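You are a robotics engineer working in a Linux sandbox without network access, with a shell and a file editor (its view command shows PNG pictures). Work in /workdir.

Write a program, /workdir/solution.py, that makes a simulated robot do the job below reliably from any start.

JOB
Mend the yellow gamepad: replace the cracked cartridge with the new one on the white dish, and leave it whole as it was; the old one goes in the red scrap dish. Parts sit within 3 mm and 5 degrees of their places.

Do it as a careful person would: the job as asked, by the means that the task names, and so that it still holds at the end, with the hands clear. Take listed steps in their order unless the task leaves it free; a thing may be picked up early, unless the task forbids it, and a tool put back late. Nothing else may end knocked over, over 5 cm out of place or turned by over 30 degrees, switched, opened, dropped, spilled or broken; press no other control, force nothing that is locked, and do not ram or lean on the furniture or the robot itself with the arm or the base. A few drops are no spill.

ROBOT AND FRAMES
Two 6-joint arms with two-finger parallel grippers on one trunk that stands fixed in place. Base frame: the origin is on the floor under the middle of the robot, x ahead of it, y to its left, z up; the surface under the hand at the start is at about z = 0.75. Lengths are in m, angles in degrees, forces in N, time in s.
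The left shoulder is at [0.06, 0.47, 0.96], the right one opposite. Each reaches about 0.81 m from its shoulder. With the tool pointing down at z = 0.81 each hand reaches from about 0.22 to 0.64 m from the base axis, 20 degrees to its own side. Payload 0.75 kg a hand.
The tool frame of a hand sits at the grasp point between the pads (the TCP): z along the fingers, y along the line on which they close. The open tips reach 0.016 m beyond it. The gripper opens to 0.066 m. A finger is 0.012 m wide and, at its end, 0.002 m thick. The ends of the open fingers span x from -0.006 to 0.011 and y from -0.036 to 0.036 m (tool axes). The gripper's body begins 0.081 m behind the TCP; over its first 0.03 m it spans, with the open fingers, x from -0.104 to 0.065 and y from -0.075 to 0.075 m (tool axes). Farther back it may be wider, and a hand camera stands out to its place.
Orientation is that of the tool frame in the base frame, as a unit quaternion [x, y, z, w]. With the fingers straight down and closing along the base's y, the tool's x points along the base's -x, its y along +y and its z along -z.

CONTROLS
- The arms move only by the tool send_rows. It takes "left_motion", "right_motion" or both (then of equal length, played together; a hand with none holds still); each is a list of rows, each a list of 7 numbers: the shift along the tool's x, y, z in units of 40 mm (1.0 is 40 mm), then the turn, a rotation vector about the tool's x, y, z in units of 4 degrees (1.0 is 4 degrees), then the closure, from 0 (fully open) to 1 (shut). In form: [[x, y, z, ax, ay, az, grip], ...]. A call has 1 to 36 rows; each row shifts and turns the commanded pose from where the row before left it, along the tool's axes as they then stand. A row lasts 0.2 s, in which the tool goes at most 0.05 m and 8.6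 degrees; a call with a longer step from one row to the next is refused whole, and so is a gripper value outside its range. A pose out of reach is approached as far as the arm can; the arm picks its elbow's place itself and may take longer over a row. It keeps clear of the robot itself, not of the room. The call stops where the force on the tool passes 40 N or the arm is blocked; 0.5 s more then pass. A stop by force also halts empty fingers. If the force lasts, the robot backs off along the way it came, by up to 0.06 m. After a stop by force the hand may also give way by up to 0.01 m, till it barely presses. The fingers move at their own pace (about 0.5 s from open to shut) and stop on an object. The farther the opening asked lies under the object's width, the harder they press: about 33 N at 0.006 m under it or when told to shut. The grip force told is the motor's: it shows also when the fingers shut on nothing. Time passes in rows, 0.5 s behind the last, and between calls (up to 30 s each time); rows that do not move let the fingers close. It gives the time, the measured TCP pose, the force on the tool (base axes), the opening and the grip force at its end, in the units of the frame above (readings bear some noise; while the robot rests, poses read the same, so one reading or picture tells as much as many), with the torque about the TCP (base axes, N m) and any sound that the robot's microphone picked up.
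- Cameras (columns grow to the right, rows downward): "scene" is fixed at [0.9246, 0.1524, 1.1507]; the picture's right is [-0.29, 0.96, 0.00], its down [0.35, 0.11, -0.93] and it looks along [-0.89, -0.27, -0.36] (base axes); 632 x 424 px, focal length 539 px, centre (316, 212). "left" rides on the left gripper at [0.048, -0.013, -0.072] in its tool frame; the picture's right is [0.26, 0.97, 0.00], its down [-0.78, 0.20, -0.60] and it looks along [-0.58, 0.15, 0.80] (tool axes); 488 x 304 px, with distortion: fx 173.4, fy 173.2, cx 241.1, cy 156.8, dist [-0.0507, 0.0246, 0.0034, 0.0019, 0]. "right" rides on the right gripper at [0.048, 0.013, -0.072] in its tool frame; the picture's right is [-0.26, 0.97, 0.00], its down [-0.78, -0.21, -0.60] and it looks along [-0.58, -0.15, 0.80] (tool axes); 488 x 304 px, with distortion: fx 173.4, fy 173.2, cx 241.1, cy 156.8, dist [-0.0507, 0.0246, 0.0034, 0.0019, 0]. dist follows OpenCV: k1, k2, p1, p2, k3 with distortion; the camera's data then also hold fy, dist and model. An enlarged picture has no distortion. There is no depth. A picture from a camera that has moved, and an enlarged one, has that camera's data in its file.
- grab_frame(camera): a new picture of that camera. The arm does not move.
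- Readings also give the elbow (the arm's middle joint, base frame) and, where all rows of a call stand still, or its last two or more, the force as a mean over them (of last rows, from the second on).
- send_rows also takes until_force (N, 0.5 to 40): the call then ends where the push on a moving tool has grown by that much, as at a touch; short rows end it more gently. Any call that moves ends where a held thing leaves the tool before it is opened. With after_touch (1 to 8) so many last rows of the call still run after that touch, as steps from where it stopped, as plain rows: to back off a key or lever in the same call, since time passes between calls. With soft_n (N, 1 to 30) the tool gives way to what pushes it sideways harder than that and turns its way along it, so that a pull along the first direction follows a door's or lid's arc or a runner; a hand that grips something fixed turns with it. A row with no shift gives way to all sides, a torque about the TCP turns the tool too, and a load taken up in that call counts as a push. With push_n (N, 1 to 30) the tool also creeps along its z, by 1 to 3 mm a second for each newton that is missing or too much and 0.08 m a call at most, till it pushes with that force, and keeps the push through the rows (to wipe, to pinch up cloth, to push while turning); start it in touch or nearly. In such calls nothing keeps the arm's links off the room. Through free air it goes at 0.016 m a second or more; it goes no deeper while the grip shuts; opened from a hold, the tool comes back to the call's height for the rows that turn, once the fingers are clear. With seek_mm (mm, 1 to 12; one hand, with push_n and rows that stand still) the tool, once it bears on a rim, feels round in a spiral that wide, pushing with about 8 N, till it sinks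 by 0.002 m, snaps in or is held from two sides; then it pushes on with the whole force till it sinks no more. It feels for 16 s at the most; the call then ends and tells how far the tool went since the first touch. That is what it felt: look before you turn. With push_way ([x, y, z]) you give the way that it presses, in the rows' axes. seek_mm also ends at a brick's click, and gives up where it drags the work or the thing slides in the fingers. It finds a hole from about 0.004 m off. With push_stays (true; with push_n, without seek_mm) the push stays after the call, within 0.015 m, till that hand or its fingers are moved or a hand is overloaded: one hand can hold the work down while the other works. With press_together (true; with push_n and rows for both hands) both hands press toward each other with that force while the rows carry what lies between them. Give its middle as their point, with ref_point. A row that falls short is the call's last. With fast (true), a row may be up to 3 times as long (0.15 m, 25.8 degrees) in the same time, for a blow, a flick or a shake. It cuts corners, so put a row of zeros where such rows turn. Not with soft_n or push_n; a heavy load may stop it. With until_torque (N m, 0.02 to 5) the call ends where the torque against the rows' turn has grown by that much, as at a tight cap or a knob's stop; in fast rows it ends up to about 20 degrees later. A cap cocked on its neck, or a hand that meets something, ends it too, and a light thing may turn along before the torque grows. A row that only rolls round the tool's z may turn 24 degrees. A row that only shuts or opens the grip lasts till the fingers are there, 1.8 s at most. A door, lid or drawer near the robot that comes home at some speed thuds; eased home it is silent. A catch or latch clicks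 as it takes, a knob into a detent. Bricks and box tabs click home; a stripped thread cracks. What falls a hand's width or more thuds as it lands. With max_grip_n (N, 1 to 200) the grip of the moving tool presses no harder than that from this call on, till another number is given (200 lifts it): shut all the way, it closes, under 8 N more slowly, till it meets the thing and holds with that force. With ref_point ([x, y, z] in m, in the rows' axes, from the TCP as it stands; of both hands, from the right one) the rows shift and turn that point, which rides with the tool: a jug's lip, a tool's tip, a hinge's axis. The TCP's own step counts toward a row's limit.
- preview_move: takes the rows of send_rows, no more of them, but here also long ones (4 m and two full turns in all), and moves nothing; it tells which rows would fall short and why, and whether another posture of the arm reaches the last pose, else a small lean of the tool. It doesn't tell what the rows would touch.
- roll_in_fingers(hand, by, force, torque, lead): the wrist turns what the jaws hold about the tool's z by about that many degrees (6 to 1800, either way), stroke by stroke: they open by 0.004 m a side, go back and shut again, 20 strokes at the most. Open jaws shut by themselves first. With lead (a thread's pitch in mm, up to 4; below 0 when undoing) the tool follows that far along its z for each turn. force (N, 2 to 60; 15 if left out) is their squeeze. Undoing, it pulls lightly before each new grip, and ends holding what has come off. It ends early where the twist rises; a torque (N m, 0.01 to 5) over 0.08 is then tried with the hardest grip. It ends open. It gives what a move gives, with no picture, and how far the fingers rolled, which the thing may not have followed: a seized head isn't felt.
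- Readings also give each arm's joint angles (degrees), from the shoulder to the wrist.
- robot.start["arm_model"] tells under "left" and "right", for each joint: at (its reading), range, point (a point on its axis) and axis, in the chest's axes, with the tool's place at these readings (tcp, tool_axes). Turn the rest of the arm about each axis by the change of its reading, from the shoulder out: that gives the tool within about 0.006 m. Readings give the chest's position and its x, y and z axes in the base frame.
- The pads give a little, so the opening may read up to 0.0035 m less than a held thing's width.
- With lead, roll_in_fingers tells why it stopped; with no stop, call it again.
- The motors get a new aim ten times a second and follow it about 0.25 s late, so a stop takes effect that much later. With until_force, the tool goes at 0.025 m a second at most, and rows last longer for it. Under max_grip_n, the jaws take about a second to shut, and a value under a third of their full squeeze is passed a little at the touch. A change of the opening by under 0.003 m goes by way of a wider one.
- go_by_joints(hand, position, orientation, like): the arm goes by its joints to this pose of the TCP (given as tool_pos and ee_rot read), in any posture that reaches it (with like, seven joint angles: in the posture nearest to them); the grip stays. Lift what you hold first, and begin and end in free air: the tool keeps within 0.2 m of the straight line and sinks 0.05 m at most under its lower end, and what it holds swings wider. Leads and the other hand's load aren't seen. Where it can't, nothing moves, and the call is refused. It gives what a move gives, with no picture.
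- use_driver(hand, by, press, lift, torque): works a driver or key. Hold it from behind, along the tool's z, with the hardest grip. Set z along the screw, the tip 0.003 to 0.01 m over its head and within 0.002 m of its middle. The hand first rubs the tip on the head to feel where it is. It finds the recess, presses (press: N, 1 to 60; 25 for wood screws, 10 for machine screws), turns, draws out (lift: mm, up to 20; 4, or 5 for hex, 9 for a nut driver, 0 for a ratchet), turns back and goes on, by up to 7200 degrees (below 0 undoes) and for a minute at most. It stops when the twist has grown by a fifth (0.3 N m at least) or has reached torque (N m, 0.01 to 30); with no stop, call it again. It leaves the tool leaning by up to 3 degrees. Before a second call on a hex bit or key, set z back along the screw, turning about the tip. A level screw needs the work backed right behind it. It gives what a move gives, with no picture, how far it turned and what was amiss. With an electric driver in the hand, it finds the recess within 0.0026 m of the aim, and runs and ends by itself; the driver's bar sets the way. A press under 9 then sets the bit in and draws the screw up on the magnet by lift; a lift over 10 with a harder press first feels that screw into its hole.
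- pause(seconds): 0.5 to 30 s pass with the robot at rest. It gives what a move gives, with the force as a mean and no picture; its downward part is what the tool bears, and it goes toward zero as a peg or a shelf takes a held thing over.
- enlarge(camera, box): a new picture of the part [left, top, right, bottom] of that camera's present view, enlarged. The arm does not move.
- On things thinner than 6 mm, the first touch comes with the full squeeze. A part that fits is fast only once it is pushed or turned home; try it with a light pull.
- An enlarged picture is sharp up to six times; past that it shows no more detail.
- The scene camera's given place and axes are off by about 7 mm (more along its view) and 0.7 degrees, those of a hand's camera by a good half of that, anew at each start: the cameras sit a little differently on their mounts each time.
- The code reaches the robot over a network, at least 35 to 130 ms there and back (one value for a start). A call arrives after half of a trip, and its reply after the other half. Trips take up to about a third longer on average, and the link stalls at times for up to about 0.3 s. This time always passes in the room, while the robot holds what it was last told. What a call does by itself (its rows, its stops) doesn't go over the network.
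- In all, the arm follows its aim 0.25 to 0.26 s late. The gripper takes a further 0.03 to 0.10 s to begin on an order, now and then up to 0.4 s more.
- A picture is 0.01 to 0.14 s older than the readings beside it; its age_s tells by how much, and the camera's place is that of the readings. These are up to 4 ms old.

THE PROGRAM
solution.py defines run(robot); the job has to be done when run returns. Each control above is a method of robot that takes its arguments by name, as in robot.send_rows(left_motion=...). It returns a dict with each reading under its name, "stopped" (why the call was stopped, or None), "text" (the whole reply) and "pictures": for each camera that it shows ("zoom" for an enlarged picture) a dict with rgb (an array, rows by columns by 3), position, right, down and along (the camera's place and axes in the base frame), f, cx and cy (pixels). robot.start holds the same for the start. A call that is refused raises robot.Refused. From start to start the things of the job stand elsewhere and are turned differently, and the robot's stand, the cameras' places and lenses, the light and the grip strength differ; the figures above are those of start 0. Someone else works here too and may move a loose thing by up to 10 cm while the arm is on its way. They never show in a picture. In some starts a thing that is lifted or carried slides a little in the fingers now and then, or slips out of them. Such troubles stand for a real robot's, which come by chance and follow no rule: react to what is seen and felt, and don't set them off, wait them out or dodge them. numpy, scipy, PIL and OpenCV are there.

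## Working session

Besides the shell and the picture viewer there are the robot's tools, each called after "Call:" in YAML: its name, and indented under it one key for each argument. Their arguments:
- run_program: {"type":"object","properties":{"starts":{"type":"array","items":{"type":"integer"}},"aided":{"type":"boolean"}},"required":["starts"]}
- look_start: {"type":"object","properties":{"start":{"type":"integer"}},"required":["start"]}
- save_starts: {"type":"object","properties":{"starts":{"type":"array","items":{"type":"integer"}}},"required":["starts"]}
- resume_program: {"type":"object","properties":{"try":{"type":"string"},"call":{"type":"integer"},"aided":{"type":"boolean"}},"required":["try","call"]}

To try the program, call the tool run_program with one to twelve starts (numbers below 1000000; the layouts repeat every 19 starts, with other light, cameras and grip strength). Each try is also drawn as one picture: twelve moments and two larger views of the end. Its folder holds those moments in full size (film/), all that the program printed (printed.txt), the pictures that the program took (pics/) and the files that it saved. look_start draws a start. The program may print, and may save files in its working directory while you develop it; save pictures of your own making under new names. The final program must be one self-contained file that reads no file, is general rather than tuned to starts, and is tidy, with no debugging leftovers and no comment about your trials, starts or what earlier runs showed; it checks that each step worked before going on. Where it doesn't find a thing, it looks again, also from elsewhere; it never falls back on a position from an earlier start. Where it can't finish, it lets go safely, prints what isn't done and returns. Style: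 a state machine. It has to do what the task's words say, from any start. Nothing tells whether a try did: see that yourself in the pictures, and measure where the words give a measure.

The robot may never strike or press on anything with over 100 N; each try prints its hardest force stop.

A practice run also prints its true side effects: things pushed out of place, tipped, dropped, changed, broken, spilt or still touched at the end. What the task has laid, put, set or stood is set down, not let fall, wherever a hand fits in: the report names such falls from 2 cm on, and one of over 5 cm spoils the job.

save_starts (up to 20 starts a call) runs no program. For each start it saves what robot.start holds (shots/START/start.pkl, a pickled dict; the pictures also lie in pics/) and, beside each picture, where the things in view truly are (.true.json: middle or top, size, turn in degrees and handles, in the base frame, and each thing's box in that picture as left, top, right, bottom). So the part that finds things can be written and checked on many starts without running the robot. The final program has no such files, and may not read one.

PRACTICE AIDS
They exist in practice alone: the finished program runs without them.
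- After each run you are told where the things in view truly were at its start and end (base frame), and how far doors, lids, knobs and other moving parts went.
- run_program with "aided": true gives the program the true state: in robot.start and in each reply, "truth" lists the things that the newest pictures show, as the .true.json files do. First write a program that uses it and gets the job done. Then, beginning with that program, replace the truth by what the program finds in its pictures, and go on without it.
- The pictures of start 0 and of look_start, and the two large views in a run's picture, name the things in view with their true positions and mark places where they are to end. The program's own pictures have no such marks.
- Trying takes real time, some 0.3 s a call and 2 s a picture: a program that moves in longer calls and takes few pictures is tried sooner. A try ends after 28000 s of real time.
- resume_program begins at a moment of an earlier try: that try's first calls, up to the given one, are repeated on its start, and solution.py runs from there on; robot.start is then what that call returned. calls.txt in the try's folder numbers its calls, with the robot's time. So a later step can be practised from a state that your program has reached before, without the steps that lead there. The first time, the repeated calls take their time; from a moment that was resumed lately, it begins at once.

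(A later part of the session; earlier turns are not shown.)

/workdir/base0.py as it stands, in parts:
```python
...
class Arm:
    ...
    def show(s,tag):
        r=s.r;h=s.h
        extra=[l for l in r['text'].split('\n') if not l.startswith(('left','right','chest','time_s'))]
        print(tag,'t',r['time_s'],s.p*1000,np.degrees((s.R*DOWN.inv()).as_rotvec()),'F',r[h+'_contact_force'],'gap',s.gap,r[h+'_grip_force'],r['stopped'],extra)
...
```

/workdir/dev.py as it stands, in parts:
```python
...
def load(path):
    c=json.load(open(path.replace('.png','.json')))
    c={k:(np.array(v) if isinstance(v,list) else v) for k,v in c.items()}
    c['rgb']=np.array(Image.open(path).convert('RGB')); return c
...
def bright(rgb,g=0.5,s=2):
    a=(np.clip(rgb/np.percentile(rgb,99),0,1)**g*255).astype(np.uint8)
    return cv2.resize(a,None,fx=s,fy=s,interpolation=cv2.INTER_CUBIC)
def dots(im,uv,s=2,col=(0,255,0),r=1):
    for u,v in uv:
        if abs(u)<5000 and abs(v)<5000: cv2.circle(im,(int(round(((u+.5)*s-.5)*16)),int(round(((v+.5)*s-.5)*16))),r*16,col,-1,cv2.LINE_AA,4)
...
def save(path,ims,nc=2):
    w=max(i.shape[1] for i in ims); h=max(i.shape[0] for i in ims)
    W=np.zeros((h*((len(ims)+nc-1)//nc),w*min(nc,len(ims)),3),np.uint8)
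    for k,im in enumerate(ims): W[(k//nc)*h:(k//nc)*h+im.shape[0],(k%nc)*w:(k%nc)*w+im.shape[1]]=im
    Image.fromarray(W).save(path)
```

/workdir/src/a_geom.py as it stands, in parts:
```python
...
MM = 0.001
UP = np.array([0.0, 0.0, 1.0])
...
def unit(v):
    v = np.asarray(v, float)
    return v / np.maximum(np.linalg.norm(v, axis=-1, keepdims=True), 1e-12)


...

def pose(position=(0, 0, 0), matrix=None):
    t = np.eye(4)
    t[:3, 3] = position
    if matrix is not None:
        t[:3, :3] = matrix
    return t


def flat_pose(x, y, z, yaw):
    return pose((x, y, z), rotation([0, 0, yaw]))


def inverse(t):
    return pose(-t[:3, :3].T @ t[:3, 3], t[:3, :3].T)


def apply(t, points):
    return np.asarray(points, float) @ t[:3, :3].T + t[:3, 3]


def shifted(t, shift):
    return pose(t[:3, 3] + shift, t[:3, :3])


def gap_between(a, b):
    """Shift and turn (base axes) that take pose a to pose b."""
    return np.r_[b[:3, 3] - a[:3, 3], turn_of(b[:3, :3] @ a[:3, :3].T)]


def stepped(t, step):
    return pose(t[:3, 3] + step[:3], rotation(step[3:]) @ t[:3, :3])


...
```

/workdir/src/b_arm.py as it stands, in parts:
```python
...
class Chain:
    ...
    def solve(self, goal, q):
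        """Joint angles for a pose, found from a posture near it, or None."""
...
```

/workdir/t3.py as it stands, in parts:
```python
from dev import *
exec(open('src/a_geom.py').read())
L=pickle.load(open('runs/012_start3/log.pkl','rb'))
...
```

View /workdir/tmp/a.png

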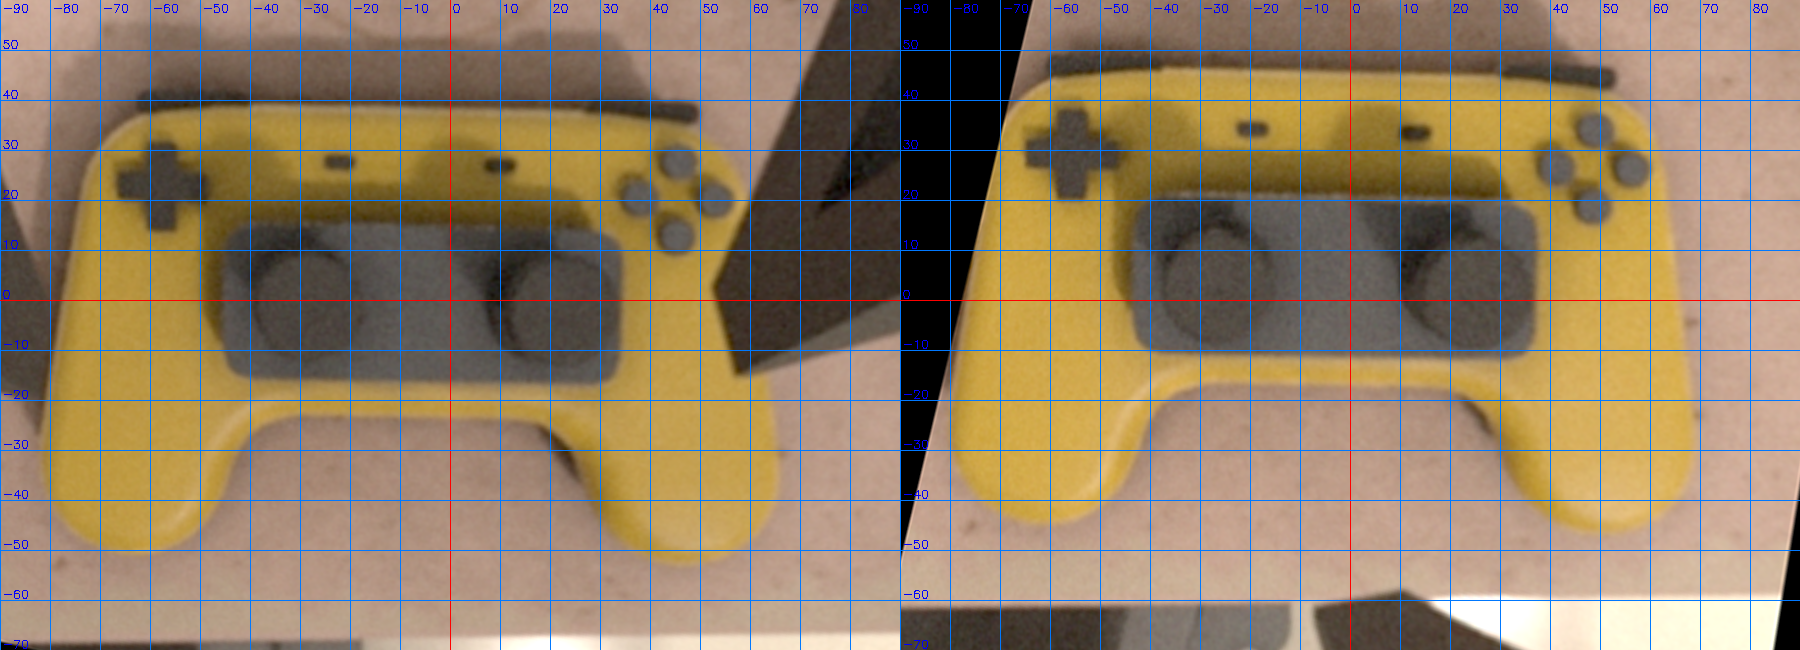

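```bash
cd /workdir; cat > src/c_fit.py <<'EOF'


# ---------------------------------------------------------------- fitting shapes to pictures

# What a material looks like: log brightness, red against green, yellow against blue.
LOOKS = {
    "table": (5.7, 0.13, 0.11), "yellow": (5.6, 0.14, 0.39), "grey": (4.9, 0.00, -0.01),
    "black": (4.3, 0.04, 0.06), "teal": (5.0, -0.35, -0.13), "brown": (5.0, 0.14, 0.26),
    "metal": (5.6, 0.04, 0.07), "red": (5.0, 0.60, 0.33), "white": (6.0, 0.03, 0.06),
}
LOOK_SCATTER = np.array([0.30, 0.035, 0.035])


def looks_of(rgb):
    red, green, blue = np.moveaxis(np.asarray(rgb, np.float32), -1, 0)
    total = red + green + blue + 8
    return np.stack([np.log(total), (red - green) / total, (red + green - 2 * blue) / (2 * total)], -1)


class View:
    """A picture without distortion, and where its camera is told to be."""

    def __init__(self, picture):
        self.rgb = np.asarray(picture["rgb"], np.float32)
        self.f, self.centre = picture["f"], np.array([picture["cx"], picture["cy"]])
        u, _, vt = np.linalg.svd(np.c_[picture["right"], picture["down"], picture["along"]])
        self.told = pose(picture["position"], u @ vt)
        self.size = np.array(self.rgb.shape[1::-1])
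        if "dist" in picture:
            lens = np.array([[self.f, 0, self.centre[0]], [0, picture["fy"], self.centre[1]], [0, 0, 1]])
            plain = np.array([[self.f, 0, self.centre[0]], [0, self.f, self.centre[1]], [0, 0, 1]])
            self.rgb = cv2.undistort(self.rgb, lens, np.array(picture["dist"], float), None, plain)
        self.looks = looks_of(cv2.GaussianBlur(self.rgb, (0, 0), 0.8))

    def pixels(self, points):
        """Where points in the camera's frame show."""
        return self.centre + self.f * points[..., :2] / np.maximum(points[..., 2:], 0.005)

    def rays(self, pixels):
        flat = (np.asarray(pixels, float) - self.centre) / self.f
        return np.concatenate([flat, np.ones_like(flat[..., :1])], -1)

    def holds(self, pixels, margin=0):
        return ((pixels >= margin) & (pixels <= self.size - 1 - margin)).all(-1)


def sampled(image, pixels):
    pixels = np.asarray(pixels, np.float32)
    return cv2.remap(image, pixels[..., 0], pixels[..., 1], cv2.INTER_LINEAR, borderMode=cv2.BORDER_REPLICATE)


class Solid:
    """A convex piece of one material; trust says how much its outline counts in a fit."""

    def __init__(self, material, points, trust=1.0, on=None):
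        self.material, self.points, self.trust, self.on = material, np.asarray(points) * MM, trust, on

    def outline(self, t):
        """Its outline's corners, in its own frame, for a pose t in the camera's frame."""
        seen = apply(t, self.points)
        flat = seen[:, :2] / np.maximum(seen[:, 2:], 0.005)
        return self.points[cv2.convexHull(np.float32(flat * 1000), returnPoints=False).ravel()]


class Pillow(Solid):
    """A slab whose edges are rounded, given by the middle line of the upper rounding."""

    def __init__(self, material, line, low, high, radius, trust):
        super().__init__(material, np.c_[line, np.full(len(line), high)], trust)
        self.drop, self.radius = (high - low) * MM, radius * MM
        self.along = unit(np.roll(self.points, -1, 0) - np.roll(self.points, 1, 0))

    def outline(self, t):
        eye = inverse(t)[:3, 3]
        outward = np.cross(self.along, UP)
        centres = self.points - np.outer(((eye - self.points) * outward).sum(1) > 0, UP * self.drop)
        normals = unit(np.cross(self.along, eye - centres))
        return centres + self.radius * unit(np.cross(self.along, eye - centres - self.radius * normals))


class Edges:
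    """Points on the visible outlines of one body, with the change of look expected across each."""

    def __init__(self, view, solids, t, behind=(), ahead=(), spacing=5.0):
        order = [(s, u) for group, u in (*behind, (solids, t), *ahead) for s in group]
        first = sum(len(group) for group, _ in behind)
        labels = np.zeros(view.size[::-1], np.uint8)
        rims = []
        for k, (solid, u) in enumerate(order):
            rims.append(solid.outline(u))
            corners = np.int32(np.clip(view.pixels(apply(u, rims[-1])), -3e4, 3e4) * 16)
            cv2.fillPoly(labels, [corners], k + 1, shift=4)
            if k >= first + len(solids):
                cv2.polylines(labels, [corners], True, k + 1, 5, shift=4)
        looks = np.array([LOOKS["table"]] + [LOOKS[solid.material] for solid, _ in order])
        parts = []
        for k in range(first, first + len(solids)):
            solid, rim = order[k][0], np.r_[rims[k], rims[k][:1]]
            corners = view.pixels(apply(t, rim))
            run = np.r_[0, np.cumsum(np.linalg.norm(np.diff(corners, axis=0), axis=1))]
            if not solid.trust or not 12 < run[-1] < 2e4:
                continue
            at = np.linspace(0, run[-1], int(max(10, run[-1] / spacing)), endpoint=False)
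            points, before, after = (np.stack([np.interp((at + d) % run[-1], run, c) for c in rim.T], 1) for d in (0, -1.5, 1.5))
            pixels = view.pixels(apply(t, points))
            along = view.pixels(apply(t, after)) - view.pixels(apply(t, before))
            normals = unit(along)[:, ::-1] * (1, -1) * np.sign(cv2.contourArea(np.float32(corners), True))
            probes = np.rint(pixels[:, None] + np.array([-1.8, 1.8, 3.5])[:, None] * normals[:, None]).astype(int)
            probes = np.clip(probes, 0, view.size - 1)
            inner, outer, farther = labels[probes[..., 1], probes[..., 0]].T
            change = looks[k + 1] - (looks[outer] if solid.on is None else np.tile(LOOKS[solid.on], (len(at), 1)))
            keep = view.holds(pixels, 4) & (inner == k + 1) & (outer <= k) & (farther == outer)
            keep &= np.abs(change).any(1) & (np.linalg.norm(along, axis=1) > 2.6)
            parts.append([a[keep] for a in (points, pixels, normals, change, np.full(len(at), solid.trust),
                                            np.full(len(at), k - first), np.arange(len(at)))])
        if not parts:
            parts = [[np.zeros((0, n)) for n in (3, 2, 2, 3)] + [np.zeros(0, int)] * 3]
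        self.points, self.pixels, self.normals, change, self.trust, self.solid, self.rank = map(np.concatenate, zip(*parts))
        self.filter = change / LOOK_SCATTER ** 2 / np.sum((change / LOOK_SCATTER) ** 2, 1, keepdims=True)
        self.view = view

    def response(self, reach):
        """How much of the expected change shows at each step along the normals."""
        steps = np.arange(-reach - 2, reach + 2.1, 0.5)
        spots = self.pixels[:, None] + steps[:, None] * self.normals[:, None]
        looks = sampled(self.view.looks, spots)
        change = looks[:, :-8] - looks[:, 8:]
        share = np.einsum("nsk,nk->ns", change, self.filter)
        return steps[4:-4], np.minimum(share, 1.0 + 0.1 * share)

    def search(self, reach):
        """Offsets of the edges found along the normals, and which were found."""
        steps, share = self.response(reach)
        best = np.argmax(share * (1 - 0.3 * (steps / (reach + 1)) ** 2), 1)
        strength, offset = share[np.arange(len(best)), best], steps[best]
        near = np.arange(-3.5, 3.6, 0.5)
        along = self.normals[:, ::-1] * (1, -1)
        for _ in range(2):
            spots = self.pixels[:, None] + (offset[:, None] + near)[..., None] * self.normals[:, None]
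            colours = sum(sampled(self.view.rgb, spots + d * along[:, None]) for d in (-1.2, 0, 1.2))
            across = colours[:, :3].mean(1) - colours[:, -3:].mean(1)
            slope = np.maximum(np.einsum("nsk,nk->ns", colours[:, :-2] - colours[:, 2:], across), 0) ** 2 + 1e-9
            offset = offset + (slope * near[1:-1]).sum(1) / slope.sum(1)
        return offset, (strength > 0.3) & (np.abs(offset) < reach + 1)

    def best_shift(self, reach):
        """The shift in the picture that lays the outlines best on edges."""
        stride = max(2, reach // 14)
        grid = np.arange(-reach, reach + 1, stride)
        shifts = np.stack(np.meshgrid(grid, grid), -1).reshape(-1, 2)
        some = slice(None, None, max(1, len(self.pixels) // 160))
        looks = cv2.GaussianBlur(self.view.looks, (0, 0), stride * 0.6)
        spots = self.pixels[some, None] + shifts
        side = (1.5 + stride) * self.normals[some, None]
        share = np.einsum("nsk,nk->ns", sampled(looks, spots - side) - sampled(looks, spots + side), self.filter[some])
        score = np.sqrt(self.trust[some]) @ np.clip(share, -0.3, 0.8)
        return shifts[np.argmax(score * (1 - 0.15 * (shifts ** 2).sum(1) / reach ** 2))]


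class Fit:
    """The pose of a body that lays its outlines on the edges in one or more views.

    Each shot is (view, the camera's pose, solids, bodies behind, bodies ahead); all poses are in one frame.
    The guess counts by its spread: three shifts and three turns along the given axes, about the pivot.
    """

    def __init__(self, shots, guess, spread, reach=0.003, axes=np.eye(3), pivot=(0, 0, 0), start=None):
        self.shots, self.pivot = shots, np.asarray(pivot, float)
        frame = np.kron(np.eye(2), axes)
        self.prior = frame @ np.diag(1 / np.asarray(spread, float) ** 2) @ frame.T
        self.guess = guess @ pose(self.pivot)
        self.pose = guess if start is None else start
        view, camera = shots[0][:2]
        depth = apply(inverse(camera) @ self.pose, self.pivot)[2]
        self.scale = depth / view.f
        span = int(reach / self.scale)
        if span > 6:
            edges = self.edges(shots[0])
            if len(edges.points):
                shift = np.r_[edges.best_shift(span) * self.scale, 0]
                self.pose = shifted(self.pose, camera[:3, :3] @ shift)
        for pixels in ([min(12, span)] if span > 6 else []) + [6, 4, 3, 2]:
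            self.refine(pixels)

    def edges(self, shot):
        view, camera, solids, behind, ahead = shot
        back = inverse(camera)
        return Edges(view, solids, back @ self.pose, *([(s, back @ t) for s, t in bodies] for bodies in (behind, ahead)))

    def refine(self, reach):
        sets = []
        for shot in self.shots:
            edges = self.edges(shot)
            if len(edges.points):
                offset, found = edges.search(reach)
                sets.append((edges, shot[1], edges.pixels + offset[:, None] * edges.normals, found))
        self.sets, self.share, self.count, self.variance = sets, 0.0, 0, np.linalg.inv(self.prior)
        if not sets:
            return
        trust = np.concatenate([edges.trust for edges, *_ in sets])
        found = np.concatenate([s[3] for s in sets])
        for width in (reach * 0.6, reach * 0.4, max(0.6, reach * 0.25)):
            middle = self.pose @ pose(self.pivot)
            rows, errors = [], []
            for edges, camera, marks, _ in sets:
                points = apply(self.pose, edges.points)
                seen = apply(inverse(camera), points)
                errors.append(((marks - edges.view.pixels(seen)) * edges.normals).sum(1))
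                slope = np.c_[edges.normals, -(edges.normals * seen[:, :2]).sum(1) / seen[:, 2]]
                slope = (slope * edges.view.f / seen[:, 2:]) @ camera[:3, :3].T
                rows.append(np.c_[slope, np.cross(points - middle[:3, 3], slope)])
            rows, errors = np.concatenate(rows), np.concatenate(errors)
            weights = found * trust / (1 + (errors / width) ** 2) / 1.5 ** 2
            self.variance = np.linalg.inv((rows.T * weights) @ rows + self.prior)
            step = self.variance @ (rows.T @ (weights * errors) + self.prior @ gap_between(middle, self.guess))
            self.pose = stepped(middle, step) @ pose(-self.pivot)
        self.errors = errors - rows @ step
        self.good = found & (np.abs(self.errors) < 1.5)
        self.solid = np.concatenate([edges.solid for edges, *_ in sets])
        self.count = int(self.good.sum())
        self.share = float(trust @ self.good / trust.sum())


def ring(x, y, z, radius, count=28):
    angles = np.linspace(0, 2 * np.pi, count, endpoint=False)
    return np.c_[x + radius * np.cos(angles), y + radius * np.sin(angles), np.full(count, z)]


def oblong(x, y, z, half_x, half_y, radius):
    angles = np.linspace(0, np.pi / 2, 6)
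    corner = np.c_[half_x - radius + radius * np.cos(angles), half_y - radius + radius * np.sin(angles)]
    flat = np.concatenate([corner * signs for signs in ((1, 1), (-1, 1), (-1, -1), (1, -1))])
    return np.c_[flat + (x, y), np.full(len(flat), z)]
EOF
cat > devfit.py <<'EOF'
from dev import *
exec(open('src/a_geom.py').read()); exec(open('src/b_arm.py').read()); exec(open('src/c_fit.py').read())
from scipy.interpolate import CubicSpline
def draw(fit,k=0,s=2,g=0.6):
    edges,camera,marks,found=fit.sets[k]
    im=bright(edges.view.rgb,g,s)
    o=sum(len(x[0].points) for x in fit.sets[:k]); good=fit.good[o:o+len(marks)]
    px=edges.view.pixels(apply(inverse(camera)@fit.pose,edges.points))
    dots(im,px[good],s,(0,255,0)); dots(im,px[~good],s,(255,0,0)); dots(im,marks[found&~good],s,(0,80,255))
    cv2.putText(im,'%.2f %d rms %.2f'%(fit.share,fit.count,np.sqrt(np.mean(fit.errors[fit.good]**2)) if fit.count else 9),(4,16),0,0.5,(255,255,255),1)
    return im
def rim_dist(view,solid,t,marks,normals):
    c=view.pixels(apply(t,solid.outline(t))); a=c; b=np.roll(c,-1,0); d=b-a
    w=np.clip(np.einsum('nmk,mk->nm',marks[:,None]-a,d)/np.maximum((d*d).sum(1),1e-9),0,1)
    v=marks[:,None]-(a+w[...,None]*d); dist=np.linalg.norm(v,axis=2); j=dist.argmin(1); i=np.arange(len(marks))
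    return dist[i,j]*np.sign((v[i,j]*normals).sum(1))
def bundle(P,free,build,groups,prior=None,iters=3,reach=4,verbose=True,steps=None):
    """groups: list of dict(shots=[(view,cam,key,behind,ahead)], pose, guess, spread); build(P)->dict key->solids"""
    for it in range(iters):
        M=build(P); H=np.zeros((len(free),)*2); g=np.zeros(len(free)); tot=[]
        Ms=[build({**P,k:P[k]+0.05}) for k in free]
        for G in groups:
            shots=[(v,c,M[key],bh,ah) for v,c,key,bh,ah in G['shots']]
            f=Fit(shots,G['guess'],G['spread'],reach=G.pop('reach',0.0005),start=G['pose'],pivot=G.get('pivot',(0,0,0)),axes=G.get('axes',np.eye(3))); f.refine(reach); G['pose']=f.pose; G['fit']=f
            A=[];B=[];E=[];W=[]
            keys={id(s[0]):s[2] for s in G['shots']}
            for edges,cam,marks,found in f.sets:
                key=keys[id(edges.view)]; t=inverse(cam)@f.pose; view=edges.view
                pts=apply(f.pose,edges.points); seen=apply(inverse(cam),pts)
                slope=np.c_[edges.normals,-(edges.normals*seen[:,:2]).sum(1)/seen[:,2]]; slope=(slope*view.f/seen[:,2:])@cam[:3,:3].T
                rows=np.c_[slope,np.cross(pts-apply(f.pose,f.pivot),slope)]
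                e=np.zeros(len(marks)); Jp=np.zeros((len(marks),len(free)))
                for s in np.unique(edges.solid):
                    m=edges.solid==s; S=M[key][s]
                    e[m]=rim_dist(view,S,t,marks[m],edges.normals[m])
                    for j,Mj in enumerate(Ms):
                        Sj=Mj[key][s]
                        if not np.array_equal(Sj.points,S.points) or getattr(Sj,'radius',0)!=getattr(S,'radius',0) or getattr(Sj,'drop',0)!=getattr(S,'drop',0):
                            Jp[m,j]=-(rim_dist(view,Sj,t,marks[m],edges.normals[m])-e[m])/0.05
                A.append(rows);B.append(Jp);E.append(e);W.append(found*edges.trust/(1+(e/1.0)**2)/1.5**2)
            A,B,E,W=map(np.concatenate,(A,B,E,W))
            Haa=(A.T*W)@A+f.prior; Hab=(A.T*W)@B; ga=A.T@(W*E)+f.prior@gap_between(f.pose@pose(f.pivot),f.guess)
            K=np.linalg.solve(Haa,Hab); H+=(B.T*W)@B-Hab.T@K; g+=B.T@(W*E)-K.T@ga; tot.append((f.share,np.sqrt((W*E*E).sum()/W.sum())))
        H+=np.eye(len(free))*0.5
        for k,(m,sd) in (prior or {}).items():
            if k in free: j=free.index(k); H[j,j]+=1/sd**2; g[j]+=(m-P[k])/sd**2
        d=np.linalg.solve(H,g); sd=np.sqrt(np.diag(np.linalg.inv(H)))
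        for k,x in zip(free,d): P[k]+=float(np.clip(x,-1.5,1.5))
        if verbose: print('it',it,np.mean(tot,0),'max step %.2f'%np.abs(d).max())
    if verbose: print(', '.join('%s=%.2f(%.2f)'%(k,P[k],s) for k,s in zip(free,sd)))
    return P
EOF
cat > t4.py <<'EOF'
from devfit import *
L=pickle.load(open('runs/012_start3/log.pkl','rb'))
G0=flat_pose(0.3334,-0.185,0.75,np.radians(-92))
half=[(0,-23),(14,-23),(27,-23.5),(34,-28),(38,-38),(44,-49),(56,-53),(69,-49),(76,-36),(75,-20),(72,0),(69,18),(65,31),(56,38),(42,39.5),(20,40),(0,40)]
half=np.array(half,float)
full=np.r_[half,half[-2:0:-1]*(-1,1)]
tn=unit(np.roll(full,-1,0)-np.roll(full,1,0)); nrm=(tn[:,::-1]*(1,-1))[:len(half)]
P=dict(r=8,lo=8,top=26.5,cx=38,cy=15,cr=5,ch=36.5,cb=0.7,dx=-52,dy=22,dl=9,dw=3,dh=29,bx=52,by=22,bo=7.5,br=3.3,bh=29,sx=16,sy=28,sl=3,sw=1.5,sh=27.5,fr=10.5,f0=37.5,f1=39,kr=9.5,k0=50,k1=53.5,gx=22)
for i in range(len(half)): P['o%d'%i]=0.
def line(P):
    h=half+nrm*np.array([P['o%d'%i] for i in range(len(half))])[:,None]
    f=np.r_[h,h[-2:0:-1]*(-1,1),h[:1]]; s=np.r_[0,np.cumsum(np.linalg.norm(np.diff(f,axis=0),axis=1))]
    cs=CubicSpline(s,f,bc_type='periodic'); u=np.linspace(0,s[-1],160,endpoint=False)
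    return cs(u)-P['r']*unit(cs(u,1))[:,::-1]*(1,-1),h
def build(P):
    globals().update({'p_'+k:v for k,v in P.items()})
    S=[Pillow('yellow',line(P)[0],p_lo,p_top-p_r,p_r,0.3)]
    for a,b in ((p_dl,p_dw),(p_dw,p_dl)): S.append(Solid('black',np.r_[oblong(p_dx,p_dy,p_top,a,b,.5),oblong(p_dx,p_dy,p_dh,a,b,.5)]))
    for a,b in ((1,0),(-1,0),(0,1),(0,-1)): S.append(Solid('grey',np.r_[ring(p_bx+a*p_bo,p_by+b*p_bo,p_top,p_br),ring(p_bx+a*p_bo,p_by+b*p_bo,p_bh,p_br)]))
    for a in (1,-1): S.append(Solid('black',np.r_[oblong(a*p_sx,p_sy,p_top,p_sl,p_sw,1.3),oblong(a*p_sx,p_sy,p_sh,p_sl,p_sw,1.3)]))
    S.append(Solid('grey',np.r_[oblong(0,0,p_top,p_cx,p_cy,p_cr),oblong(0,0,p_ch-p_cb,p_cx,p_cy,p_cr),oblong(0,0,p_ch,p_cx-p_cb,p_cy-p_cb,p_cr-p_cb)]))
    for a in (1,-1): S.append(Solid('black',np.r_[ring(a*p_gx,0,p_f0,p_fr),ring(a*p_gx,0,p_f1,p_fr)],0.5))
    for a in (1,-1): S.append(Solid('black',np.r_[ring(a*p_gx,0,p_k0,p_kr),ring(a*p_gx,0,p_k1,p_kr)],0.5))
    return dict(pad=S)
if __name__=='__main__':
    groups=[]
    for i in range(8):
        vs=[View(e['pic']) for e in L if e['tag']==('pad',i)]
        groups.append(dict(shots=[(v,vs[0].told,'pad',[],[]) for v in vs],pose=G0,guess=G0,spread=[.01]*3+[.1]*3,reach=0.02,pivot=(0,0,.026)))
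    free=[k for k in P if k not in('top','cx','cb')]
    bundle(P,free,build,groups,iters=8,prior=dict(gx=(22,0.05)))
    pickle.dump(P,open('tmp/P.pkl','wb'))
    for G in groups: print(gap_between(G0,G['pose'])[:3]*1000,np.degrees(gap_between(G0,G['pose'])[3:]))
    print(line(P)[1].round(1).tolist())
    save('tmp/a.png',[draw(groups[i]['fit'],k) for i,k in ((0,0),(1,1),(5,1),(6,0))],2)
EOF
time python3 t4.py
```

```text
it 0 [0.71 0.77] max step 2.32
it 1 [0.81 0.54] max step 1.85
it 2 [0.83 0.48] max step 0.74
it 3 [0.84 0.47] max step 0.30
it 4 [0.84 0.47] max step 0.12
it 5 [0.84 0.47] max step 0.06
it 6 [0.84 0.48] max step 0.08
it 7 [0.84 0.48] max step 0.03
r=7.84(0.26), lo=12.33(0.23), cy=14.91(0.03), cr=5.78(0.15), ch=37.43(0.12), dx=-51.18(0.09), dy=22.03(0.08), dl=8.88(0.07), dw=2.90(0.05), dh=29.41(0.19), bx=51.18(0.08), by=21.55(0.07), bo=7.51(0.04), br=3.63(0.04), bh=28.83(0.15), sx=16.05(0.07), sy=27.76(0.07), sl=3.22(0.08), sw=1.64(0.06), sh=27.13(0.19), fr=10.53(0.06), f0=37.49(0.16), f1=38.59(0.28), kr=9.72(0.05), k0=51.11(0.28), k1=54.04(0.14), gx=22.04(0.03), o0=0.89(0.16), o1=0.85(0.11), o2=1.30(0.14), o3=0.81(0.14), o4=0.22(0.14), o5=-0.12(0.15), o6=0.39(0.17), o7=0.66(0.20), o8=0.33(0.21), o9=-0.06(0.19), o10=0.01(0.17), o11=0.06(0.19), o12=-0.38(0.23), o13=-1.04(0.19), o14=-0.10(0.15), o15=-0.10(0.15), o16=-0.15(0.17)
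[ 0.45  6.84 -4.78] [ 0.1  -1.24 -1.14]
[ 0.15  8.84 -2.52] [ 0.94 -1.35 -0.88]
[ 6.74  4.31 -1.97] [ 0.77 -1.22 -1.28]
[ 4.04  6.86 -5.48] [ 1.2  -1.42 -0.72]
[-0.94  7.19 -1.43] [ 0.79 -1.38 -0.78]
[ 1.24  9.55 -4.69] [ 1.45 -1.17 -0.47]
[-0.58  4.08 -2.37] [ 0.56 -1.46 -0.79]
[-3.54 10.83 -3.05] [ 1.58 -0.21 -0.19]
[[0.0, -23.9], [14.0, -23.8], [26.7, -24.8], [33.4, -28.5], [37.8, -38.1], [44.1, -48.9], [56.0, -53.4], [69.4, -49.5], [76.3, -36.1], [74.9, -20.0], [72.0, 0.0], [69.1, 18.0], [64.7, 30.8], [55.6, 37.0], [42.0, 39.4], [20.0, 39.9], [0.0, 39.8]]
real	0m17.074s
user	0m22.879s
sys	0m0.368s
```

View /workdir/tmp/a.png

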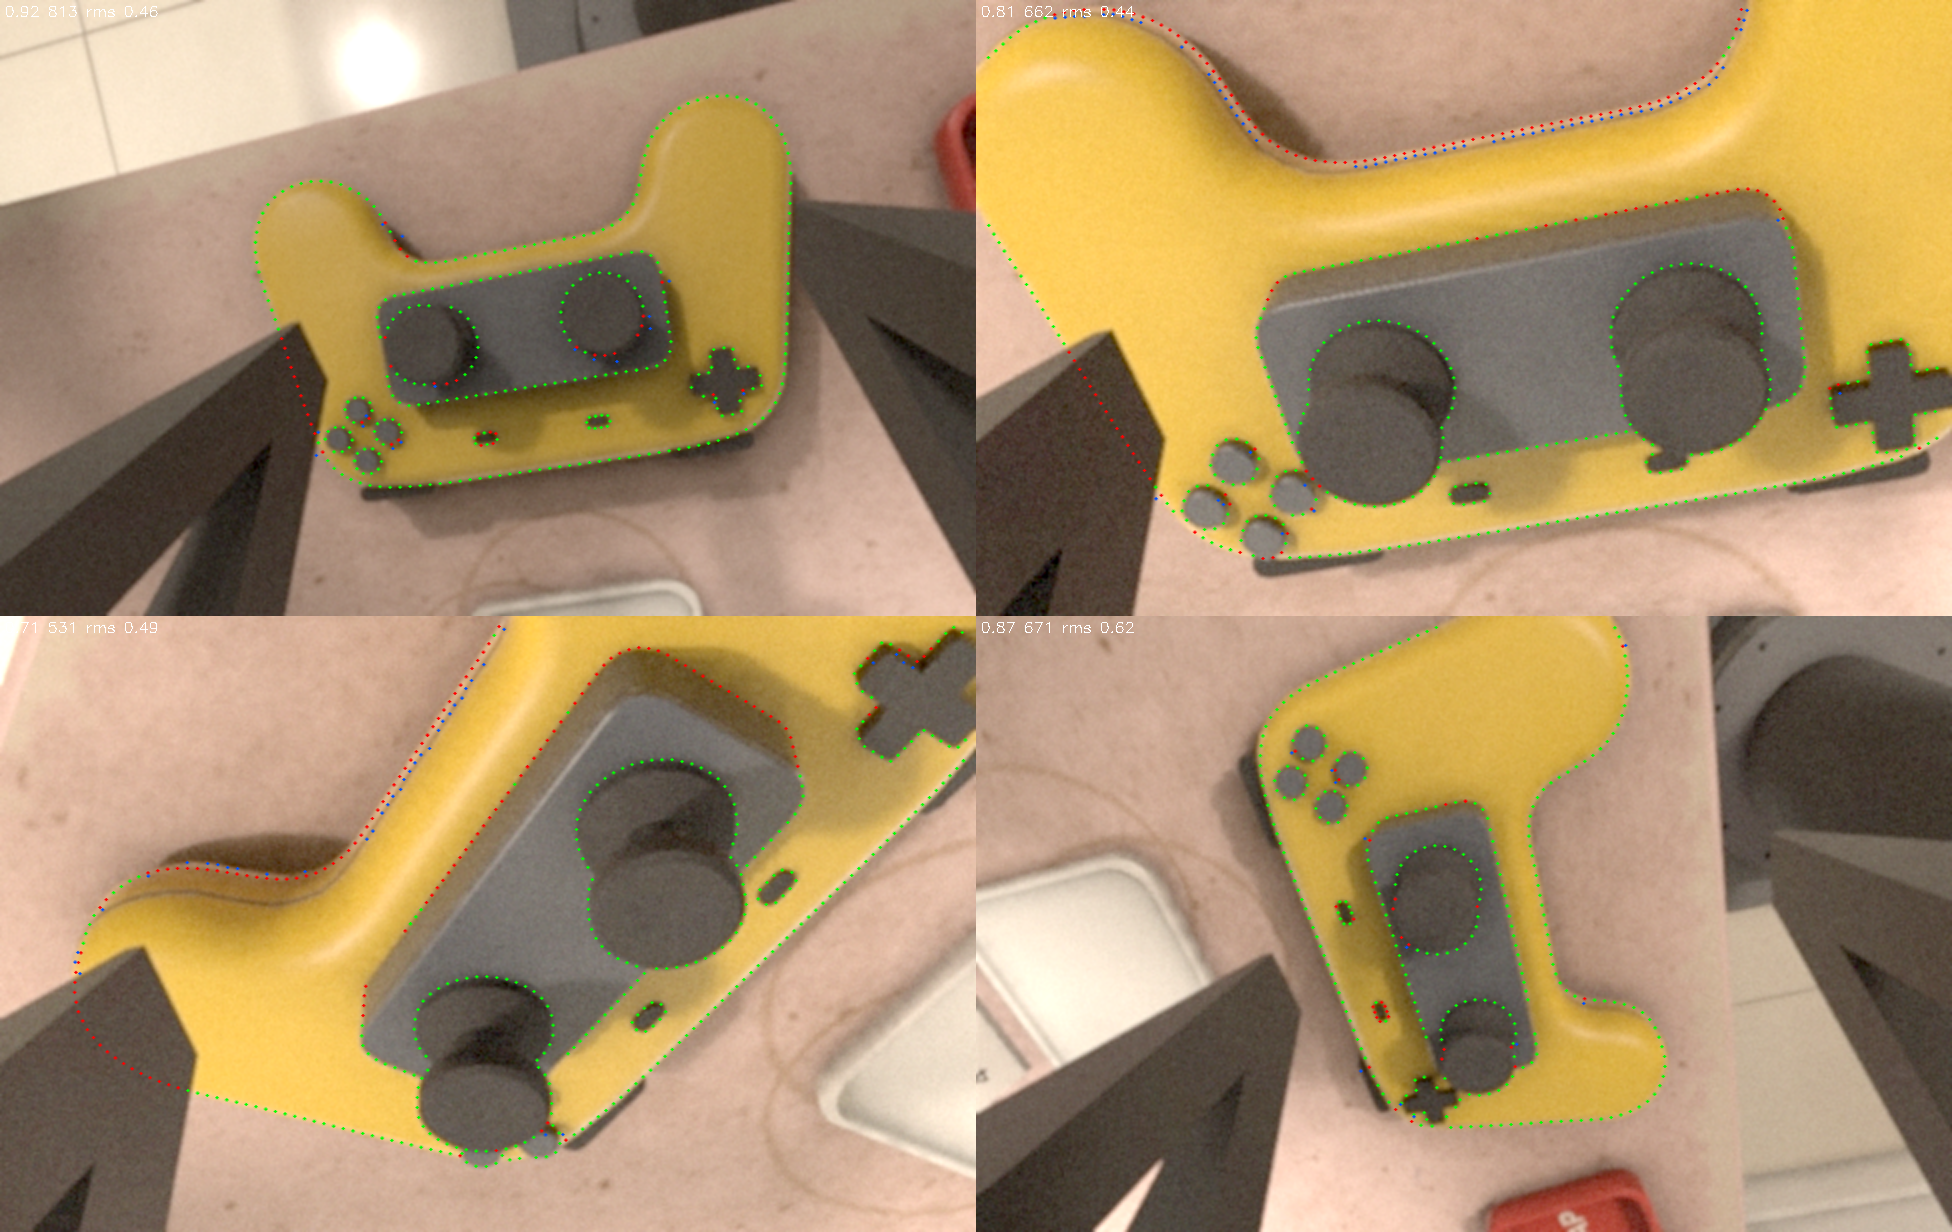

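```bash
cd /workdir && ls && ls src runs && wc -l src/* && cat src/a_geom.py src/b_arm.py
```

```text
base0.py
dev.py
devfit.py
kin.py
pics
runs
shots
solution.py
src
start0
t1.py
t2.py
t3.py
t4.py
tile.py
tmp
vz.py
runs:
002_start1
003_start3
004_start3
005_start3
006_start3
007_start3
008_start3
008_start8
009_start3
009_start8
010_start3
011_start3
012_start3

src:
a_geom.py
b_arm.py
c_fit.py
x_dev.py
   88 src/a_geom.py
  124 src/b_arm.py
  233 src/c_fit.py
   16 src/x_dev.py
  461 total
import cv2
import numpy as np
from scipy import ndimage

MM = 0.001
UP = np.array([0.0, 0.0, 1.0])


# ---------------------------------------------------------------- geometry

def unit(v):
    v = np.asarray(v, float)
    return v / np.maximum(np.linalg.norm(v, axis=-1, keepdims=True), 1e-12)


def rotation(vector):
    return cv2.Rodrigues(np.asarray(vector, float))[0]


def turn_of(matrix):
    """Rotation vector of a rotation matrix, exact also for tiny angles."""
    m = matrix[:3, :3]
    v = np.array([m[2, 1] - m[1, 2], m[0, 2] - m[2, 0], m[1, 0] - m[0, 1]]) / 2
    sine, cosine = np.linalg.norm(v), (np.trace(m) - 1) / 2
    if sine < 1e-4:
        return v if cosine > 0 else cv2.Rodrigues(np.ascontiguousarray(m))[0].ravel()
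    return v * np.arctan2(sine, cosine) / sine


def pose(position=(0, 0, 0), matrix=None):
    t = np.eye(4)
    t[:3, 3] = position
    if matrix is not None:
        t[:3, :3] = matrix
    return t


def flat_pose(x, y, z, yaw):
    return pose((x, y, z), rotation([0, 0, yaw]))


def inverse(t):
    return pose(-t[:3, :3].T @ t[:3, 3], t[:3, :3].T)


def apply(t, points):
    return np.asarray(points, float) @ t[:3, :3].T + t[:3, 3]


def shifted(t, shift):
    return pose(t[:3, 3] + shift, t[:3, :3])


def gap_between(a, b):
    """Shift and turn (base axes) that take pose a to pose b."""
    return np.r_[b[:3, 3] - a[:3, 3], turn_of(b[:3, :3] @ a[:3, :3].T)]


def stepped(t, step):
    return pose(t[:3, 3] + step[:3], rotation(step[3:]) @ t[:3, :3])


def yaw_of(t):
    return np.arctan2(t[1, 0], t[0, 0])


def tilt_of(t):
    return np.degrees(np.arccos(np.clip(t[2, 2], -1, 1)))


def wrapped(angle, period=2 * np.pi):
    return (angle + period / 2) % period - period / 2


def from_quaternion(q):
    q = unit(q) * (1 if q[3] >= 0 else -1)
    return rotation(unit(q[:3]) * 2 * np.arctan2(np.linalg.norm(q[:3]), q[3]))


def to_quaternion(t):
    v = turn_of(t)
    angle = np.linalg.norm(v)
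    return [*(unit(v) * np.sin(angle / 2)), np.cos(angle / 2)]


def tool_axes(heading, lean):
    """Tool pointing down, its x toward the heading, the wrist leaning away from the heading."""
    return rotation([0, 0, heading]) @ rotation([0, -lean, 0]) @ np.diag([1.0, -1.0, -1.0])


# ---------------------------------------------------------------- arms

class Trouble(Exception):
    """A step did not work out."""


class Chain:
    """Kinematics of one arm, in the base frame; angles in radians."""

    JOINTS = [0, 1, 3, 4, 5, 6]

    def __init__(self, model, chest):
        self.zero = np.radians(model["at"])[self.JOINTS]
        self.limits = np.radians(model["range"])[self.JOINTS]
        self.points = np.array(model["point"])[self.JOINTS] + chest
        self.axes = unit(np.array(model["axis"])[self.JOINTS])
        u, _, vt = np.linalg.svd(np.array(model["tool_axes"]).T)
        self.tool = pose(np.array(model["tcp"]) + chest, u @ vt)
        self.shoulder = self.points[1]
        self.hand_length = np.linalg.norm(self.points[4] - self.tool[:3, 3])

    def forward(self, q):
        """The tool's pose and the Jacobian."""
        t, points, axes = np.eye(4), [], []
        for point, axis, angle in zip(self.points, self.axes, q - self.zero):
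            points.append(apply(t, point))
            axes.append(t[:3, :3] @ axis)
            r = rotation(axis * angle)
            t = t @ pose(point - r @ point, r)
        t = t @ self.tool
        return t, np.c_[np.cross(axes, t[:3, 3] - np.array(points)), axes].T

    def solve(self, goal, q):
        """Joint angles for a pose, found from a posture near it, or None."""
        q = np.array(q)
        for _ in range(30):
            t, jacobian = self.forward(q)
            error = gap_between(t, goal)
            if np.abs(error).max() < 1e-5:
                return q
            step = np.linalg.solve(jacobian.T @ jacobian + 1e-6 * np.eye(6), jacobian.T @ error)
            q += step * min(1.0, 0.4 / np.abs(step).max())
        return None

    def stretch(self, goal):
        """Distance from the shoulder to the wrist."""
        return np.linalg.norm(goal[:3, 3] - self.hand_length * goal[:3, 2] - self.shoulder)


class Arm:
    """Moves one arm in straight lines, leading each joint by its sag and its friction."""

    def __init__(self, robot, side, heard):
        self.robot, self.side, self.heard = robot, side, heard
        self.chain = Chain(robot.start["arm_model"][side], np.array(robot.start["chest position"]))
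        self.sag = np.radians([0, -1.2, -0.1, 0, -0.2, 0])
        self.friction = np.radians([0.25, 0.7, 0.55, 0.25, 0.35, 0.3])
        self.closure = 0.0
        self.take(robot.start)
        self.command = self.chain.forward(self.q + self.sag)[0]

    def take(self, reply):
        """Notes the readings of a reply."""
        side = self.side
        self.pose = pose(reply[side + "_tool_pos"], from_quaternion(np.array(reply[side + "_ee_rot"])))
        self.gap = reply[side + "_finger_gap"]
        self.force = np.array(reply[side + "_contact_force"])
        told = np.radians(reply[side + "_joint angles"])[Chain.JOINTS]
        t, jacobian = self.chain.forward(told)
        rows = np.r_[jacobian / np.repeat([0.04 * MM, 8e-4], 3)[:, None], np.eye(6) / 5e-4]
        errors = np.r_[gap_between(t, self.pose) / np.repeat([0.04 * MM, 8e-4], 3), np.zeros(6)]
        self.q = told + np.linalg.lstsq(rows, errors, rcond=None)[0]
        self.pose = self.chain.forward(self.q)[0]
        self.stopped = reply["stopped"]
        self.heard += [line[7:] for line in reply["text"].split("\n") if line.startswith("heard: ")]

    def send(self, commands, **options):
        """Plays commanded poses, one a row."""
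        rows = []
        for goal in commands:
            step = inverse(self.command) @ goal
            rows.append([*(step[:3, 3] / 0.04), *(np.degrees(turn_of(step)) / 4), self.closure])
            self.command = goal
        for first in range(0, len(rows), 36):
            motion = {self.side + "_motion": np.array(rows[first:first + 36]).tolist()}
            self.take(self.robot.send_rows(**motion, **options))
            if self.stopped:
                self.command = self.chain.forward(self.q + self.sag)[0]
                return

    def align(self):
        """Makes the commanded pose known exactly; for free air."""
        goal = self.chain.forward(self.q + self.sag)[0]
        self.take(self.robot.go_by_joints(hand=self.side, position=goal[:3, 3].tolist(),
                                          orientation=[float(v) for v in to_quaternion(goal)]))
        self.command = goal

    def line(self, goal, speed):
        """Joint angles along the straight line to a pose, one set a row."""
        way = gap_between(self.pose, goal)
        count = int(max(1, np.ceil(np.linalg.norm(way[:3]) / (0.2 * speed)), np.ceil(np.linalg.norm(way[3:]) / 0.1)))
        path = [self.q]
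        for k in range(1, count + 1):
            q = self.chain.solve(stepped(self.pose, way * k / count), path[-1])
            if q is None:
                raise Trouble("a pose is out of the %s arm's reach" % self.side)
            path.append(q)

    def move(self, goal, speed=0.12, free=True):
        """Goes straight to a pose; in free air it learns sag and friction from where it comes to rest."""
        path = self.line(goal, speed)
        sense = np.clip(np.diff(path, axis=0) / np.radians(0.02), -1, 1)
        aims = [path[0] + sense[0] * self.friction, *(path[1:] + sense * self.friction)]
        aims += [aims[-1], path[-1]]
        self.send([self.chain.forward(q + self.sag)[0] for q in aims])
        if free and not self.stopped:
            self.learn(path, sense[-1])

    def learn(self, path, sense):
        short = path[-1] - self.q
        self.log = (np.degrees(path[-1] - path[0]), sense, np.degrees(short))
```

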